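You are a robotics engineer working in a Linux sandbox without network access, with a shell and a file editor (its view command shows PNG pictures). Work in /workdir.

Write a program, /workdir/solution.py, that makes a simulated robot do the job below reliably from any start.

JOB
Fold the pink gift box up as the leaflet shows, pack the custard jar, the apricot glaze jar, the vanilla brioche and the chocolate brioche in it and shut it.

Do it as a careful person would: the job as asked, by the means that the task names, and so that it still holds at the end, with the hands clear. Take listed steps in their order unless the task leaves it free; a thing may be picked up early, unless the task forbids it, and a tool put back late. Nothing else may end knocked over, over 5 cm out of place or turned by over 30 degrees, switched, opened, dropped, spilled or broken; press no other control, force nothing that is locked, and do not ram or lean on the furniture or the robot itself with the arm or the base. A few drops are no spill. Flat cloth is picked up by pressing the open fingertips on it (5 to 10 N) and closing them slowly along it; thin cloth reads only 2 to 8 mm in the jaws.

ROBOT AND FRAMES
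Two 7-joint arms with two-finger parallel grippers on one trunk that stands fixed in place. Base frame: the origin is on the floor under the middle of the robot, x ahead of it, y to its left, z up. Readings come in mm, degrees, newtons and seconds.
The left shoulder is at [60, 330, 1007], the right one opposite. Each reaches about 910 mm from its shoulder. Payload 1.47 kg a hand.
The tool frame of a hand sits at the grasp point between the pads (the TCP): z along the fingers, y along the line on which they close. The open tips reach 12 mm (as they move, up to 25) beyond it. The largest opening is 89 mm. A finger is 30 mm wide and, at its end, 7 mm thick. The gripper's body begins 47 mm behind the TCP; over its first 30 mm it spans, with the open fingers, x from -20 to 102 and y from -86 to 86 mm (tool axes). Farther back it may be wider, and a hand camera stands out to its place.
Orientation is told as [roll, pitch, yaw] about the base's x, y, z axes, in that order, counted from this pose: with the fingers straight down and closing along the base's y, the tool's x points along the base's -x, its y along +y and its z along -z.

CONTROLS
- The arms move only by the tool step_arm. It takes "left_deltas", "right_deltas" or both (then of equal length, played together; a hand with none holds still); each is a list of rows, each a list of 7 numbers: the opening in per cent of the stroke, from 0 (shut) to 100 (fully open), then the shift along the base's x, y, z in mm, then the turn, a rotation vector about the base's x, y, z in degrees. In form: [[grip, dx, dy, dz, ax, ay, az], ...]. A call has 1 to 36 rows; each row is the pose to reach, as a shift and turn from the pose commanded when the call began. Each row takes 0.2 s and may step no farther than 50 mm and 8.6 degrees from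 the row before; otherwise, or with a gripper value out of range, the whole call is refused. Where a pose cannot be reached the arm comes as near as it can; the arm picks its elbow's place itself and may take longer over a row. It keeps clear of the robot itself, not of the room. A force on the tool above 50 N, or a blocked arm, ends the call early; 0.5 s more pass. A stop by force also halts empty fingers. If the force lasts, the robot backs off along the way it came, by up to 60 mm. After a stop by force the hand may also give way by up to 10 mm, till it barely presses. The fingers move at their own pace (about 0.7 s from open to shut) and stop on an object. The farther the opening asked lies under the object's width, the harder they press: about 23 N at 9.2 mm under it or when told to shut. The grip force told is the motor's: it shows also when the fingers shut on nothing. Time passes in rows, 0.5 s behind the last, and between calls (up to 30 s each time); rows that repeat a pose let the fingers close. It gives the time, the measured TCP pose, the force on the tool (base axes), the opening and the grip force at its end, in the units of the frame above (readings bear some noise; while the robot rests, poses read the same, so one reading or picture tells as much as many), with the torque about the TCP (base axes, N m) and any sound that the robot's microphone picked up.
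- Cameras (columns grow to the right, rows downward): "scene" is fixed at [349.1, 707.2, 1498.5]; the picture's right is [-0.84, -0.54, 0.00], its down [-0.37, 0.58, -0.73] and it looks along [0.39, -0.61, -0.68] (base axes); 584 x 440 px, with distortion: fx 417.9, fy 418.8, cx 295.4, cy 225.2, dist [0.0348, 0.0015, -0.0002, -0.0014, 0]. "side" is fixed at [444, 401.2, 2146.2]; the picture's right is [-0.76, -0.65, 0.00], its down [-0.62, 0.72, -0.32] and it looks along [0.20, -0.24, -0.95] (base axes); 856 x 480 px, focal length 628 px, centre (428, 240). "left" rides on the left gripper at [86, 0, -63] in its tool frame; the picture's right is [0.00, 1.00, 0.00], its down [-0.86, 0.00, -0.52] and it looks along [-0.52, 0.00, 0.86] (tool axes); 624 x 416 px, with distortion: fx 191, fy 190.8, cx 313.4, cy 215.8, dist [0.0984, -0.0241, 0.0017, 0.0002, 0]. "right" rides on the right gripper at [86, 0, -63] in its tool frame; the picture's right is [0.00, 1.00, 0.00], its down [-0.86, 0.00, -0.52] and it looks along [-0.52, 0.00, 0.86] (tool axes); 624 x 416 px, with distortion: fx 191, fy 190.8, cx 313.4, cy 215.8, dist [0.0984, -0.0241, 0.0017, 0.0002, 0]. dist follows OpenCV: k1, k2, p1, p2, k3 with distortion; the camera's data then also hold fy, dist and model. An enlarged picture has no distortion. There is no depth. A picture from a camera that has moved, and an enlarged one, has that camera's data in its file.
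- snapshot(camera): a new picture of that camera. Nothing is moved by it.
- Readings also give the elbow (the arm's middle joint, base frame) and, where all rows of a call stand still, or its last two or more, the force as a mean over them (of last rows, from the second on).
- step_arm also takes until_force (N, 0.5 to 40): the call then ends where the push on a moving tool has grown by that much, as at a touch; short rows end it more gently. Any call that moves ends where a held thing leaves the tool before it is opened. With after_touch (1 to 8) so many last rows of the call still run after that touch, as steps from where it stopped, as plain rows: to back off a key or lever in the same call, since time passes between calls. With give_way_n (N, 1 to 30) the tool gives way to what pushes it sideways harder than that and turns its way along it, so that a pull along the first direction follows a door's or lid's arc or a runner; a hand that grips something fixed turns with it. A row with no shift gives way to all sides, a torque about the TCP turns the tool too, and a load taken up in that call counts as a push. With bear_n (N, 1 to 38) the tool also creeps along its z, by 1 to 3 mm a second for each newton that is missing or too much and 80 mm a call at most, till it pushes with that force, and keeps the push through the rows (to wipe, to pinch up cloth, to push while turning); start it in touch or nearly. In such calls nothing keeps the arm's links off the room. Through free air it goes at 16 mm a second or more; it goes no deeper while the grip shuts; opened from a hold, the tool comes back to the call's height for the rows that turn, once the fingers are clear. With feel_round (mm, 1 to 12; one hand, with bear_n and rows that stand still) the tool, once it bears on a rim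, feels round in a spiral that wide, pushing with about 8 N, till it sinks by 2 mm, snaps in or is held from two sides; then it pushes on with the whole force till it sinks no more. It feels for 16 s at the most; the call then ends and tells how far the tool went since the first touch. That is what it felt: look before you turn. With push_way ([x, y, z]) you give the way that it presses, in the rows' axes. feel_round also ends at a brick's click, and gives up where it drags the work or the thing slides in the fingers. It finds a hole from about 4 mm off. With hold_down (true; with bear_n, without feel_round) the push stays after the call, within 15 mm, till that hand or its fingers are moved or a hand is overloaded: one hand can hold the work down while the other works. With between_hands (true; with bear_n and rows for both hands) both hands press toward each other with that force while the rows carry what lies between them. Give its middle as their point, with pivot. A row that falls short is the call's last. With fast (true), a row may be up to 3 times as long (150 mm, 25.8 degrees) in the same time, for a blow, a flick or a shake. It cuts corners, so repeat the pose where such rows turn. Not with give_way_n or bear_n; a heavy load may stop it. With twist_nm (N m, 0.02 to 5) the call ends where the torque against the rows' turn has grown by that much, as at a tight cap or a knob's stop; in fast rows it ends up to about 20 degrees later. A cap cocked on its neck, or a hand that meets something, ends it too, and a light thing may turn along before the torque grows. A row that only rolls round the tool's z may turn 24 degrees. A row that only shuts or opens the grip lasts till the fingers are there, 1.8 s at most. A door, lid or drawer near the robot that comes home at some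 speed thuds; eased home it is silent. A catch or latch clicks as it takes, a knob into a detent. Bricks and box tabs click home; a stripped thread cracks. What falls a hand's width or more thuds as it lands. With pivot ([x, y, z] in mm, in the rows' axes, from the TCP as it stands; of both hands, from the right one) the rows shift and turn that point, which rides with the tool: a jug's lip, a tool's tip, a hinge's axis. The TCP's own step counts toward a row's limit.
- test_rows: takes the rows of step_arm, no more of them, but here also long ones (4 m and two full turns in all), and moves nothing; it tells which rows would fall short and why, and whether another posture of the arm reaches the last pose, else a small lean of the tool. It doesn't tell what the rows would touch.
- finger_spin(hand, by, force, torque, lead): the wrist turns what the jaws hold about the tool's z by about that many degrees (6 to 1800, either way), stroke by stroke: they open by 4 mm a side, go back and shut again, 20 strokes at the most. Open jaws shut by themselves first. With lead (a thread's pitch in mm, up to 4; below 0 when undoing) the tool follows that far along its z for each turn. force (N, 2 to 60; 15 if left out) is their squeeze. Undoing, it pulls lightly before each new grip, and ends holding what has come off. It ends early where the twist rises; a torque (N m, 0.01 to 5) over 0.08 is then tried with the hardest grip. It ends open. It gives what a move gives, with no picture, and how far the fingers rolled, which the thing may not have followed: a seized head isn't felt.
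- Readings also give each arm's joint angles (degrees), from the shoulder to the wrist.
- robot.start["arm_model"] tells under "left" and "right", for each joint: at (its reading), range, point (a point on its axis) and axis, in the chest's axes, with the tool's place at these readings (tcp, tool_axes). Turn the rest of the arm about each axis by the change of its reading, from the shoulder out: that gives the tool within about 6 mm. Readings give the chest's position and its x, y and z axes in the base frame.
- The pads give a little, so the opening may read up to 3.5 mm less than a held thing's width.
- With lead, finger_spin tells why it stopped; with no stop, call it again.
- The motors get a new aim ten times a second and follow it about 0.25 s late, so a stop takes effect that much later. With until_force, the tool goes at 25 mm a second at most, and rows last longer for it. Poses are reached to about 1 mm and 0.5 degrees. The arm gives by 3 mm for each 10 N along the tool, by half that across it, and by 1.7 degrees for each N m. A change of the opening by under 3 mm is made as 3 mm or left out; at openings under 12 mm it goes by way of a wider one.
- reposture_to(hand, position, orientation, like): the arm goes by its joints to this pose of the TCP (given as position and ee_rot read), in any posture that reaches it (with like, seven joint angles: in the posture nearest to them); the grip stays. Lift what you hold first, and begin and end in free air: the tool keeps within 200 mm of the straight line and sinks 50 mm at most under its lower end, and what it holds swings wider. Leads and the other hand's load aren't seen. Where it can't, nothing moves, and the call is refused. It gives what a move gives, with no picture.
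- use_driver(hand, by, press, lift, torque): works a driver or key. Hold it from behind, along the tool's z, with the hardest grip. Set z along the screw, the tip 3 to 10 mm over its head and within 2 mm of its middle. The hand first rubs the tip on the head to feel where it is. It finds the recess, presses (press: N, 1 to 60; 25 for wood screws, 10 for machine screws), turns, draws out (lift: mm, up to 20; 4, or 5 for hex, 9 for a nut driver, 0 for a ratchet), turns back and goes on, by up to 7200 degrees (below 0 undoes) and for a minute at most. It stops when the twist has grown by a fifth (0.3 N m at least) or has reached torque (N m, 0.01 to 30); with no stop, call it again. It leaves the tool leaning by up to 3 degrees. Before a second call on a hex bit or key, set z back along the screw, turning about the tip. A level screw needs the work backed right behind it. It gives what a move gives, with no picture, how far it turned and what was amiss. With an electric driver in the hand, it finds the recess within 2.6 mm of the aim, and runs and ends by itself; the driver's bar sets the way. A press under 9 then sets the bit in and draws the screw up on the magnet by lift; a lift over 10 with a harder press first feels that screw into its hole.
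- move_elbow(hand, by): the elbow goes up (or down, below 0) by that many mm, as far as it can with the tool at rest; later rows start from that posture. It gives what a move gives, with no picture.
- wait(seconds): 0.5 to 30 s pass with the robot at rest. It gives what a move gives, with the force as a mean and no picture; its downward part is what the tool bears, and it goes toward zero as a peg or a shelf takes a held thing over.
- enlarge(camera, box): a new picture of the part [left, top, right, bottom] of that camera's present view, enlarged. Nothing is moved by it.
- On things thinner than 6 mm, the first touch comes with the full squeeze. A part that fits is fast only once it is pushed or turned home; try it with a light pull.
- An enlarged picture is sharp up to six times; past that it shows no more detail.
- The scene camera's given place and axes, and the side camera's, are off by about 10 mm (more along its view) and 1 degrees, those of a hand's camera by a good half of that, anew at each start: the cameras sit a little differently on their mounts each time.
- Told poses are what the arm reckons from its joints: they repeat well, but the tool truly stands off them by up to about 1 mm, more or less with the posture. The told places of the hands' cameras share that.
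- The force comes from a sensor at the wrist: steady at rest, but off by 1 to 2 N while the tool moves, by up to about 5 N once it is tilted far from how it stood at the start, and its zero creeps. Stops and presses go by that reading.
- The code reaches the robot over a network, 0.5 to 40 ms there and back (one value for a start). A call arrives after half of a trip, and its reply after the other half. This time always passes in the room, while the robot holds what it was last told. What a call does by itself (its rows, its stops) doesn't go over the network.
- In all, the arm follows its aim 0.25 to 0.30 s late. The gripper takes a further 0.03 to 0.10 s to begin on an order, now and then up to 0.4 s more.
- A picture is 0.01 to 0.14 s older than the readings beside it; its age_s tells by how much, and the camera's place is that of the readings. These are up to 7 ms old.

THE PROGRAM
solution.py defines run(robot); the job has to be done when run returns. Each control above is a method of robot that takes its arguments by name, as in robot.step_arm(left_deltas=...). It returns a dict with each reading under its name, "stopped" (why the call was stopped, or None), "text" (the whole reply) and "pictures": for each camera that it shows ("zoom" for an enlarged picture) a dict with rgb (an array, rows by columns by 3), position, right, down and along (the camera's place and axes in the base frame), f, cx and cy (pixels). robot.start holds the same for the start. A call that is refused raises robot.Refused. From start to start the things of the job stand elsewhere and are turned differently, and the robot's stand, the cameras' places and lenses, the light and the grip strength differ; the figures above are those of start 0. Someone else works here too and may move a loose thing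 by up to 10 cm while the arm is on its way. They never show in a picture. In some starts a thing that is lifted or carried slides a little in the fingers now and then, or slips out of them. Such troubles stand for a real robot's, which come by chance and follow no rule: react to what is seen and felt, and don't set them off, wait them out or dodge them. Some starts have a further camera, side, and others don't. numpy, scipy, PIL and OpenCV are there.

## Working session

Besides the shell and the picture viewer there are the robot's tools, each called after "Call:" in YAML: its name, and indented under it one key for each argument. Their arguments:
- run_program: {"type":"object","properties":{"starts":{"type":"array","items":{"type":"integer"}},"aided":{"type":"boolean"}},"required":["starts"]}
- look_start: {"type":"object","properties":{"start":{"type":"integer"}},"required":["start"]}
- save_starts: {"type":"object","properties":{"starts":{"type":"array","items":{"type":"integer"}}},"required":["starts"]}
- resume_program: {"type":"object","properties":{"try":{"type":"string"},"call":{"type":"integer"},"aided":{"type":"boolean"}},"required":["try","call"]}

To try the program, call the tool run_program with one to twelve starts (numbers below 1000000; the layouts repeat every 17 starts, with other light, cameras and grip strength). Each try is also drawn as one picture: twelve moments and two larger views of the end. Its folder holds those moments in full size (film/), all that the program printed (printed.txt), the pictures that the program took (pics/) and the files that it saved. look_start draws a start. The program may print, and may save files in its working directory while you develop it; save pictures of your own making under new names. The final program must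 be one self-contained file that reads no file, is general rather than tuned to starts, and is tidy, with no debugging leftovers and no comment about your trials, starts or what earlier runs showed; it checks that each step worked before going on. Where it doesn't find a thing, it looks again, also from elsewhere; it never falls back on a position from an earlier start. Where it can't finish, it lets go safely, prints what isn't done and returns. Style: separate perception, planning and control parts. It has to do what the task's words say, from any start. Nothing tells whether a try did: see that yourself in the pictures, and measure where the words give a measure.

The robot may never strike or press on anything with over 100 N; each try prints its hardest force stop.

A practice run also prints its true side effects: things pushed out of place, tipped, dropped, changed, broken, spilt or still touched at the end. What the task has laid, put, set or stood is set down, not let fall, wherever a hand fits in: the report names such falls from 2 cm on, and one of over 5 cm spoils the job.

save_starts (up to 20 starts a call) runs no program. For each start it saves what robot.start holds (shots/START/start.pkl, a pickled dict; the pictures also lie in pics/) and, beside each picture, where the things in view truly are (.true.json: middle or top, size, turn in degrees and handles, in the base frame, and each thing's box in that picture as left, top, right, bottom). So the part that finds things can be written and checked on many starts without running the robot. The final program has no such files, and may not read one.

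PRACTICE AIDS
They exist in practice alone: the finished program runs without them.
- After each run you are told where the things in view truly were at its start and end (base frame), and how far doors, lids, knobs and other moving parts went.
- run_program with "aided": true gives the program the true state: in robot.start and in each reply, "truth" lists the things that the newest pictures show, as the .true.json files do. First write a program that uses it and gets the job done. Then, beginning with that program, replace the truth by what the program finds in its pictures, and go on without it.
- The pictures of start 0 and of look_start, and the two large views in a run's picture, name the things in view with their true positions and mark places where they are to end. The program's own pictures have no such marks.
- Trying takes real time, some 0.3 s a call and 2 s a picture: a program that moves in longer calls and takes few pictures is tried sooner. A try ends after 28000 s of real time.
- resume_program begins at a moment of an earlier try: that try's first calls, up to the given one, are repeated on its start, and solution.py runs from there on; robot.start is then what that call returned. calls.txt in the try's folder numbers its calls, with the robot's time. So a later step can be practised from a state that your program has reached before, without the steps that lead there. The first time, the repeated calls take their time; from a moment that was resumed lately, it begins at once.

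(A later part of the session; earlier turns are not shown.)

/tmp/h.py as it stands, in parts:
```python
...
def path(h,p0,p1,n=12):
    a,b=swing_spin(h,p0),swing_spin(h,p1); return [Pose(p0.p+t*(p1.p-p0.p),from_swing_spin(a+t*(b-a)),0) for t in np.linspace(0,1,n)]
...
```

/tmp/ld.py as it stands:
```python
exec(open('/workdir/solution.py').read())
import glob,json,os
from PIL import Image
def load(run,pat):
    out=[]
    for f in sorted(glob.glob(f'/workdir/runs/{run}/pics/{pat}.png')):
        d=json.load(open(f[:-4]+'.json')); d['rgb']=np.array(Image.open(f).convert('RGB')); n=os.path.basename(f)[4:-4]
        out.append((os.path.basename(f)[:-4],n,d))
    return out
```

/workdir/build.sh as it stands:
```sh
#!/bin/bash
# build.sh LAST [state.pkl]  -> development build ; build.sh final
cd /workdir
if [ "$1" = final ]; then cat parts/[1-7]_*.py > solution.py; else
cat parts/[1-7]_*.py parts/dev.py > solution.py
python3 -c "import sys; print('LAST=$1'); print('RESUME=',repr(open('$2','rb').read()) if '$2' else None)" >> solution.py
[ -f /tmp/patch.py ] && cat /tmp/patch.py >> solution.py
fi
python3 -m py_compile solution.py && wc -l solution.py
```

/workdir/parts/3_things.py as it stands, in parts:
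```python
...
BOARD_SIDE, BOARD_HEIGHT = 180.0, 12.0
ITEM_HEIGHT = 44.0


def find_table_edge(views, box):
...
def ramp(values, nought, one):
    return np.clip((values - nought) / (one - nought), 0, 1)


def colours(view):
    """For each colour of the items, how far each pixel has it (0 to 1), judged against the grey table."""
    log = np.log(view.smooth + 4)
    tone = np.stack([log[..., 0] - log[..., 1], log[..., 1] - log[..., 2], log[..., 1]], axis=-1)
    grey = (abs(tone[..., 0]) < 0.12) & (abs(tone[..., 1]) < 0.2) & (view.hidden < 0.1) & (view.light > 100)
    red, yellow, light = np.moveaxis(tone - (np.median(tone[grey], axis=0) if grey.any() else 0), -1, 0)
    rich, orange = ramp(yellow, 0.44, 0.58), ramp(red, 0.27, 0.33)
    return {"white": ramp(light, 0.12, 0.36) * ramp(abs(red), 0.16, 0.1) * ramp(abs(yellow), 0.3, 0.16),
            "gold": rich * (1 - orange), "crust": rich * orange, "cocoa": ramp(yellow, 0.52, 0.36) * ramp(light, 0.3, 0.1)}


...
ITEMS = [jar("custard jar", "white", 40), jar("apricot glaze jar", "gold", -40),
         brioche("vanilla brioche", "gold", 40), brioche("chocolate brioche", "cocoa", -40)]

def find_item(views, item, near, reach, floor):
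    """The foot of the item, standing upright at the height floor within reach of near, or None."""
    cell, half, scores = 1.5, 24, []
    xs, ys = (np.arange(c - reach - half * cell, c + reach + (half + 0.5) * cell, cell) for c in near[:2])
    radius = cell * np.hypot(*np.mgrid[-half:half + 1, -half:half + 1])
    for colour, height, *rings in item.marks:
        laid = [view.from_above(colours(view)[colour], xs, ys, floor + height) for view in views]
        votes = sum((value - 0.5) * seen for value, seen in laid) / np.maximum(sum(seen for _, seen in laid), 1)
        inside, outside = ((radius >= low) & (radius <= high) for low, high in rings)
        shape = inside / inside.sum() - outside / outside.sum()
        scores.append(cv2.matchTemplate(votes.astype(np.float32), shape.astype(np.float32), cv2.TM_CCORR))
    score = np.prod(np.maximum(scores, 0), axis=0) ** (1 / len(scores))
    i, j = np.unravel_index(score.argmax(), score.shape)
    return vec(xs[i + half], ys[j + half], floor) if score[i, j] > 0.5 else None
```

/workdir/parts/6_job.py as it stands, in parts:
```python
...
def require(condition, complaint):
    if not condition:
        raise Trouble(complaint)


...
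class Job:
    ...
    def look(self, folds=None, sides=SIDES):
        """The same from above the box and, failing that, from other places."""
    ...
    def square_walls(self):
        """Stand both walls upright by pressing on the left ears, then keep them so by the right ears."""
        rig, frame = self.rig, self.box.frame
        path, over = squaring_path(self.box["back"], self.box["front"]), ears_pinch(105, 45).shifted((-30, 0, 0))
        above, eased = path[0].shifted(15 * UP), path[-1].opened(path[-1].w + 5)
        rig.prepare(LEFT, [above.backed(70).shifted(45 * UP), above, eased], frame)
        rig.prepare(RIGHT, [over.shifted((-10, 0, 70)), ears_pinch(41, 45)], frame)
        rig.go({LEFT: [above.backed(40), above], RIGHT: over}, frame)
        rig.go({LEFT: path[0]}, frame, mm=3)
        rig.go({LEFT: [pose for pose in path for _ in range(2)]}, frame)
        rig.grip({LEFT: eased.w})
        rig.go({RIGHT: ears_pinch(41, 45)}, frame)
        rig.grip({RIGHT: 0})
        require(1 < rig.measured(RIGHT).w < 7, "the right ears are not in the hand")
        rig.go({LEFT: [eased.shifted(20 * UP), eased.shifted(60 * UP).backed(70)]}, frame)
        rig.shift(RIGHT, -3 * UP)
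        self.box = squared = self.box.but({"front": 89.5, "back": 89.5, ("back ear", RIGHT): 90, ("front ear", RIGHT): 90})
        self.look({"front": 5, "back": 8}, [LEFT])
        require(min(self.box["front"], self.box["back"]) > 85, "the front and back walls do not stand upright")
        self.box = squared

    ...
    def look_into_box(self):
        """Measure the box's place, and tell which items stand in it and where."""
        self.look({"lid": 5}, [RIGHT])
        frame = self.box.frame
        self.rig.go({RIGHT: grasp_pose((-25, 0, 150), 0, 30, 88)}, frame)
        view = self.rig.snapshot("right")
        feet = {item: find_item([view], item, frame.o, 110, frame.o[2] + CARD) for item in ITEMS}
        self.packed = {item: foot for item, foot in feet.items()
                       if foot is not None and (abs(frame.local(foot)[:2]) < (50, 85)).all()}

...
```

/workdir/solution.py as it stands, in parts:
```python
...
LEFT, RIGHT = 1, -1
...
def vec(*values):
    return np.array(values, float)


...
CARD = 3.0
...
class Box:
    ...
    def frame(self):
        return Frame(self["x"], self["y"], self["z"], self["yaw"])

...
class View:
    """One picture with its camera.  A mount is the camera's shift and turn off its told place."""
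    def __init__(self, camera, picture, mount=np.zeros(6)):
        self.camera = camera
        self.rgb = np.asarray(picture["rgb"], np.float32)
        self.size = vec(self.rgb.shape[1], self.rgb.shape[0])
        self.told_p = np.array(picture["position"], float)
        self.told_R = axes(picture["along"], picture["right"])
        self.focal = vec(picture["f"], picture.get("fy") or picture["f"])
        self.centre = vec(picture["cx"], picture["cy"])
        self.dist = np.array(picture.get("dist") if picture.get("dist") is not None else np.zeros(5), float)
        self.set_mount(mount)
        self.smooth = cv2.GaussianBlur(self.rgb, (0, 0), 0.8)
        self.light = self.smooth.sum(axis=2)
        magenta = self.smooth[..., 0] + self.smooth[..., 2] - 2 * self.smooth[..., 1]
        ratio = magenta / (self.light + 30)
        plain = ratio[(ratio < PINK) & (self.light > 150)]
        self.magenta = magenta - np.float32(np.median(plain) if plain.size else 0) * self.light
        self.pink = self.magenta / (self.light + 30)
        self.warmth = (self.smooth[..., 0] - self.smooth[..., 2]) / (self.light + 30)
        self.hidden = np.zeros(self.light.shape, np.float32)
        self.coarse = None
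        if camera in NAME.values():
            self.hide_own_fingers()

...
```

```bash
cd /workdir; python3 - <<'E'
import re
p='parts/3_things.py'; s=open(p).read()
s=s.replace('''def colours(view):
    """For each colour of the items, how far each pixel has it (0 to 1), judged against the grey table."""''','''def colours(view, shade):
    """For each colour of the items, how far each pixel has it (0 to 1), judged against the grey table."""''')
s=s.replace('''np.moveaxis(tone - (np.median(tone[grey], axis=0) if grey.any() else 0), -1, 0)
    rich, orange = ramp(yellow, 0.44, 0.58), ramp(red, 0.27, 0.33)''','''np.moveaxis(tone - shade - (np.median(tone[grey], axis=0) if grey.any() else 0), -1, 0)
    rich, orange = ramp(yellow, 0.42, 0.54), ramp(red - 0.42 * yellow, -0.045, 0.005)''')
s=s.replace('''ITEM_HEIGHT = 44.0
''','''ITEM_HEIGHT = 44.0
IN_THE_OPEN, IN_THE_BOX = (0, 0, 0), (0.05, 0, -0.35)  # how much redder, yellower and lighter things look
''')
s=s.replace('def find_item(views, item, near, reach, floor):','def find_item(views, item, near, reach, floor, shade=IN_THE_OPEN):').replace('colours(view)[colour]','colours(view, shade)[colour]')
open(p,'w').write(s)
p='parts/6_job.py'; s=open(p).read()
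s=s.replace('find_item([view], item, frame.o, 110, frame.o[2] + CARD)','find_item([view], item, frame.o, 110, frame.o[2] + CARD, IN_THE_BOX)')
s=s.replace('''        self.look({"front": 5, "back": 8}, [LEFT])
        require(min(self.box["front"], self.box["back"]) > 85, "the front and back walls do not stand upright")''','''        self.look({"back": 8}, [LEFT])
        require(self.box["back"] > 85, "the back wall does not stand upright")''')
open(p,'w').write(s)
E
./build.sh final
cat > /tmp/w.py <<'E'
src=open('/workdir/solution.py').read().replace("return vec(xs[i + half], ys[j + half], floor) if score[i, j] > 0.5 else None","return vec(xs[i + half], ys[j + half], score[i,j])")
exec(open('/tmp/ld.py').read().replace("open('/workdir/solution.py').read()","src"))
np.set_printoptions(precision=2,suppress=True)
for f in sorted(glob.glob('runs/0[4-8]*/pics/*_right.png')):
    d=json.load(open(f[:-4]+'.json'))
    if d['along'][2]>-0.96 or int(os.path.basename(f)[:3])<270 and 'start13' not in f: continue
    d['rgb']=np.array(Image.open(f).convert('RGB')); v=View('right',d); p=np.array(d['position'])
    inbox=d['along'][2]<-0.995 and 1010<p[2]<1040 and p[1]>60 and d['right'][1]<-0.99
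    if not inbox and p[1]>50: continue
    r=[find_item([v],it,p,110 if inbox else 200,743 if inbox else 752,IN_THE_BOX if inbox else IN_THE_OPEN) for it in ITEMS]
    print(f[5:-10],'BOX' if inbox else '   ',round(p[2]),*['%.0f,%.0f:%.2f'%tuple(x) for x in r])
E
python3 /tmp/w.py
```

```text
1854 solution.py
040_start0/pics/423     1007 439,48:0.55 482,-21:0.36 559,54:0.22 523,63:0.47
040_start0/pics/426     1010 435,56:0.50 476,-7:0.27 563,-13:0.14 521,66:0.40
040_start0/pics/429     1011 475,-86:0.29 557,29:0.25 553,40:0.15 566,8:0.09
040_start0/pics/434     1071 442,63:0.44 558,-86:0.28 556,64:0.26 519,66:0.70
044_start0/pics/434     1059 452,32:0.34 566,-85:0.28 554,61:0.23 515,65:0.84
073_start0/pics/273     1124 345,-120:0.39 587,-96:0.24 600,-98:0.15 359,69:0.14
073_start0/pics/278     1077 671,-220:0.97 768,-301:0.86 759,-211:0.95 678,-310:0.90
073_start0/pics/280     953 671,-221:0.88 766,-299:0.94 761,-212:0.91 680,-313:0.63
073_start0/pics/294     1124 605,154:0.62 593,-95:0.24 605,-95:0.15 363,70:0.14
073_start0/pics/297 BOX 1027 613,163:0.94 530,55:0.26 523,54:0.17 509,184:0.19
073_start0/pics/300     1077 702,-94:0.28 769,-302:0.86 760,-212:0.95 678,-310:0.94
073_start0/pics/302     954 762,-248:0.28 770,-303:0.92 761,-210:0.57 686,-311:0.27
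073_start0/pics/316     1124 604,152:0.71 602,77:0.66 611,82:0.37 359,71:0.15
073_start0/pics/319 BOX 1026 611,161:0.94 608,82:0.84 521,47:0.17 506,181:0.17
073_start0/pics/322     1076 579,-390:0.29 751,-213:0.28 760,-211:0.95 678,-309:0.93
073_start0/pics/324     944 754,-281:0.28 754,-281:0.28 760,-213:0.95 779,-242:0.18
073_start0/pics/337     1124 604,156:0.63 600,79:0.67 552,157:0.83 574,133:0.23
073_start0/pics/340 BOX 1027 612,163:0.93 608,85:0.83 556,165:0.73 586,178:0.23
073_start0/pics/343     1076 592,-390:0.29 691,-407:0.27 699,-417:0.14 678,-309:0.94
073_start0/pics/345     944 661,-248:0.27 661,-248:0.27 659,-390:0.18 679,-310:0.95
073_start0/pics/358     1125 601,152:0.63 600,76:0.66 550,154:0.83 547,78:0.71
073_start0/pics/361 BOX 1026 608,160:0.94 607,82:0.85 554,160:0.76 553,82:0.68
073_start0/pics/365     1125 601,153:0.67 600,75:0.68 550,153:0.84 548,77:0.77
073_start0/pics/388     1125 603,152:0.73 602,76:0.72 552,152:0.85 551,76:0.79
073_start0/pics/406     1125 350,-120:0.33 597,73:0.32 554,151:0.84 551,76:0.77
073_start0/pics/436     1124 335,-122:0.36 575,-98:0.23 587,-99:0.15 349,67:0.14
074_start0/pics/466     1124 337,-124:0.35 576,-99:0.24 588,-100:0.15 348,66:0.14
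075_start0/pics/436     1124 339,-123:0.34 577,-100:0.24 589,-100:0.15 349,66:0.14
075_start0/pics/452     1124 337,-122:0.32 576,-101:0.25 589,-103:0.15 346,64:0.14
075_start0/pics/469     1124 338,-122:0.34 579,-100:0.23 591,-100:0.15 350,65:0.14
076_start7/pics/291     1124 308,93:0.37 495,-86:0.24 507,-86:0.15 281,70:0.14
076_start7/pics/296     1076 466,-232:0.95 542,-329:0.81 553,-242:0.96 455,-319:0.94
076_start7/pics/298     953 464,-230:0.87 534,-323:0.42 549,-242:0.88 453,-314:0.28
076_start7/pics/312     1124 516,155:0.69 497,-85:0.24 509,-85:0.15 282,72:0.13
076_start7/pics/315 BOX 1026 525,161:0.89 469,202:0.26 466,212:0.16 484,221:0.11
076_start9/pics/301     1077 618,-63:0.98 499,-117:0.92 585,-150:0.92 538,-20:0.83
076_start9/pics/303     954 616,-65:0.96 628,-128:0.22 541,-27:0.17 541,-27:0.17
076_start9/pics/320 BOX 1027 564,283:0.98 507,165:0.25 502,153:0.17 457,252:0.17
076_start9/pics/323     1077 421,-166:0.34 501,-118:0.86 585,-151:0.92 538,-20:0.81
076_start9/pics/325     954 477,-34:0.30 500,-118:0.98 588,-150:0.81 540,-18:0.73
076_start9/pics/342 BOX 1027 564,281:0.98 564,200:0.89 501,336:0.18 458,248:0.18
076_start9/pics/345     1077 417,59:0.34 578,-148:0.29 585,-151:0.93 537,-19:0.81
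076_start9/pics/347     946 447,37:0.33 585,-156:0.29 582,-150:0.85 537,-20:0.59
076_start9/pics/363 BOX 1027 563,283:0.98 564,202:0.89 509,283:0.70 537,268:0.23
076_start9/pics/367     1077 421,-164:0.35 425,-105:0.23 386,-108:0.14 538,-20:0.83
076_start9/pics/369     945 437,-43:0.36 562,-91:0.28 475,-92:0.21 538,-22:0.85
076_start9/pics/385 BOX 1027 562,280:0.98 563,199:0.89 506,280:0.62 508,199:0.59
077_start8/pics/304     1125 356,92:0.40 360,-54:0.22 615,-154:0.15 630,-198:0.15
```

```bash
cd /workdir; sed -i 's/(0.05, 0, -0.35)/(0.04, -0.1, -0.35)/' parts/3_things.py; ./build.sh final; python3 /tmp/w.py | grep BOX; sed -i 's/if score\[i, j\] > 0.5 else None/if score[i, j] > 0.46 else None/' parts/3_things.py; sed -i 's/> 0.5 else None"/> 0.46 else None"/' /tmp/w.py; ./build.sh 7 runs/076_start1/state5.pkl
```

```text
1854 solution.py
073_start0/pics/297 BOX 1027 613,165:0.92 530,55:0.26 523,54:0.17 509,184:0.19
073_start0/pics/319 BOX 1026 611,161:0.93 608,82:0.88 521,47:0.17 506,181:0.17
073_start0/pics/340 BOX 1027 612,165:0.92 608,85:0.88 556,165:0.75 584,150:0.23
073_start0/pics/361 BOX 1026 608,160:0.92 607,82:0.89 554,160:0.78 554,82:0.76
076_start7/pics/315 BOX 1026 525,161:0.84 469,202:0.26 466,212:0.16 484,221:0.11
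076_start9/pics/320 BOX 1027 565,283:0.97 507,165:0.25 502,153:0.17 457,252:0.17
076_start9/pics/342 BOX 1027 564,281:0.97 564,200:0.92 501,336:0.18 458,248:0.18
076_start9/pics/363 BOX 1027 563,283:0.97 564,202:0.93 509,283:0.68 537,266:0.23
076_start9/pics/385 BOX 1027 562,280:0.97 563,199:0.93 506,280:0.60 508,197:0.62
1931 solution.py
```

Call:
resume_program:
  try: "076_start1"
  call: 182
  aided: true

```text
start 1: the program ran to its end; ended at 599 s after 89 calls; force stops 0; side effects: none; picture: runs/081_start1/film.png
truly, at the start (base frame, mm): pink gift box middle [588.0, 241.0, 741.0], turned -142.0 degrees; custard jar middle [520.0, -201.0, 774.0], turned -140.0 degrees; pink gift box inside top [591.0, 238.0, 743.0], turned -142.0 degrees; apricot glaze jar middle [647.0, -213.0, 774.0], turned -140.0 degrees; vanilla brioche middle [589.0, -144.0, 774.0], turned 40.0 degrees; chocolate brioche middle [577.0, -271.0, 774.0], turned 40.0 degrees; pink gift box right wall top middle [447.0, 132.0, 741.0], turned to 0.0 degrees (shut 90.0, open 0.0); pink gift box right outer wall middle [478.0, 156.0, 741.0], turned to 0.0 degrees (shut 90.0, open 0.0); pink gift box right inner wall middle [417.0, 109.0, 741.0], turned to 0.0 degrees (shut 90.0, open 0.0); pink gift box right front ear middle [427.0, 240.0, 741.0], turned to -0.0 degrees (shut 90.0, open 0.0); pink gift box right back ear middle [546.0, 84.0, 741.0], turned to 0.0 degrees (shut 90.0, open 0.0); pink gift box front wall middle [528.0, 319.0, 741.0], turned to 0.0 degrees (shut 90.0, open 0.0); pink gift box back wall middle [649.0, 162.0, 741.0], turned to -0.0 degrees (shut 90.0, open 0.0); pink gift box right lid wing middle [615.0, 11.0, 741.0], turned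 to 0.0 degrees (shut 90.0, open 0.0); small serving board middle [583.0, -207.0, 746.0], turned -140.0 degrees; pink gift box lid middle [709.0, 84.0, 741.0], turned to 0.0 degrees (shut 90.0, open 0.0)
truly, at the end (base frame, mm): pink gift box middle [532.0, 167.0, 741.0], turned -90.0 degrees; custard jar middle [520.0, -201.0, 774.0], turned -140.0 degrees; pink gift box inside top [536.0, 167.0, 743.0], turned -90.0 degrees; apricot glaze jar middle [647.0, -213.0, 774.0], turned -140.0 degrees; vanilla brioche middle [589.0, -144.0, 774.0], turned 40.0 degrees; chocolate brioche middle [577.0, -271.0, 774.0], turned 40.0 degrees; pink gift box tuck flap middle [621.0, 167.0, 967.0], turned to -0.0 degrees (shut 90.0, open 0.0); pink gift box left lid wing middle [609.0, 285.0, 874.0], turned to -4.9 degrees (shut 90.0, open 0.0); pink gift box right lid wing middle [606.0, 48.0, 875.0], turned to 0.0 degrees (shut 90.0, open 0.0); pink gift box left wall top middle [532.0, 267.0, 812.0], turned to 93.1 degrees (shut 90.0, open 0.0); pink gift box right wall top middle [532.0, 67.0, 812.0], turned to 93.0 degrees (shut 90.0, open 0.0); pink gift box lid middle [606.0, 167.0, 874.0], turned to -7.9 degrees (shut 90.0, open 0.0); pink gift box right front ear middle [497.0, 67.0, 775.0], turned to 89.6 degrees (shut 90.0, open 0.0); pink gift box left outer wall middle [532.0, 271.0, 777.0], turned to 89.6 degrees (shut 90.0, open 0.0); pink gift box left inner wall middle [532.0, 263.0, 777.0], turned to 86.4 degrees (shut 90.0, open 0.0); pink gift box right outer wall middle [532.0, 64.0, 777.0], turned to 89.6 degrees (shut 90.0, open 0.0)
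truly, parts that move: pink gift box right wall top turns from 90 (shut) to 0 (open) degrees: 0 at the start, 0 to 96.1 on the way, 93 at the end; pink gift box right outer wall turns from 90 (shut) to 0 (open) degrees: 0 at the start, 0 to 90.3 on the way, 89.6 at the end; pink gift box right inner wall turns from 90 (shut) to 0 (open) degrees: 0 at the start, 0 to 100.5 on the way, 86.4 at the end; pink gift box right front ear turns from 90 (shut) to 0 (open) degrees: -0 at the start, -0 to 90.8 on the way, 89.6 at the end; pink gift box right back ear turns from 90 (shut) to 0 (open) degrees: 0 at the start, 0 to 90.8 on the way, 89.6 at the end; pink gift box front wall turns from 90 (shut) to 0 (open) degrees: 0 at the start, 0 to 92.1 on the way, 90.4 at the end; pink gift box back wall turns from 90 (shut) to 0 (open) degrees: -0 at the start, -0 to 92.1 on the way, 89.2 at the end; pink gift box right lid wing turns from 90 (shut) to 0 (open) degrees: 0 at the start, 0 to 0 on the way, 0 at the end
  see #18 box 570.9,194.5,-0.1 ag0.96/686 err(-0.1,-1.5,-0.1) front=81/80 back=71 lid=-2/0 (Rfe=80/84)
  see #36 box 572.6,193.1,-0.3 ag0.95/476 err(0.6,-1.9,-0.3) back=91/90
   #45 step heard: click, click
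   #46 step left hand out of reach, approached as far as the arm can: row 1 (row 1: the arm can't take that pose from this posture; short by 0.0 mm and 3.0 degrees)
  see #57 box 573.2,193.1,-0.5 ag0.92/649 err(0.2,-1.9,-0.5) lid=1/0 Lo=90/90 Lt=90/93 (Li=90/86) (Rfe=90/84)
== 6 done: folding the left wall resume 56 t=527
   #73 step heard: click, click
  see #90 box 532.5,165.6,-0.3 ag0.95/657 err(0.5,-1.4,-0.3) lid=-8/-8 (Lt=90/93) (Li=90/86) Ro=92 Rt=90/93
== 7 done: folding the right wall resume 89 t=599
```

```bash
cd /workdir; echo "RETRY=True" > /tmp/patch.py; ./build.sh 14
```

```text
1932 solution.py
```

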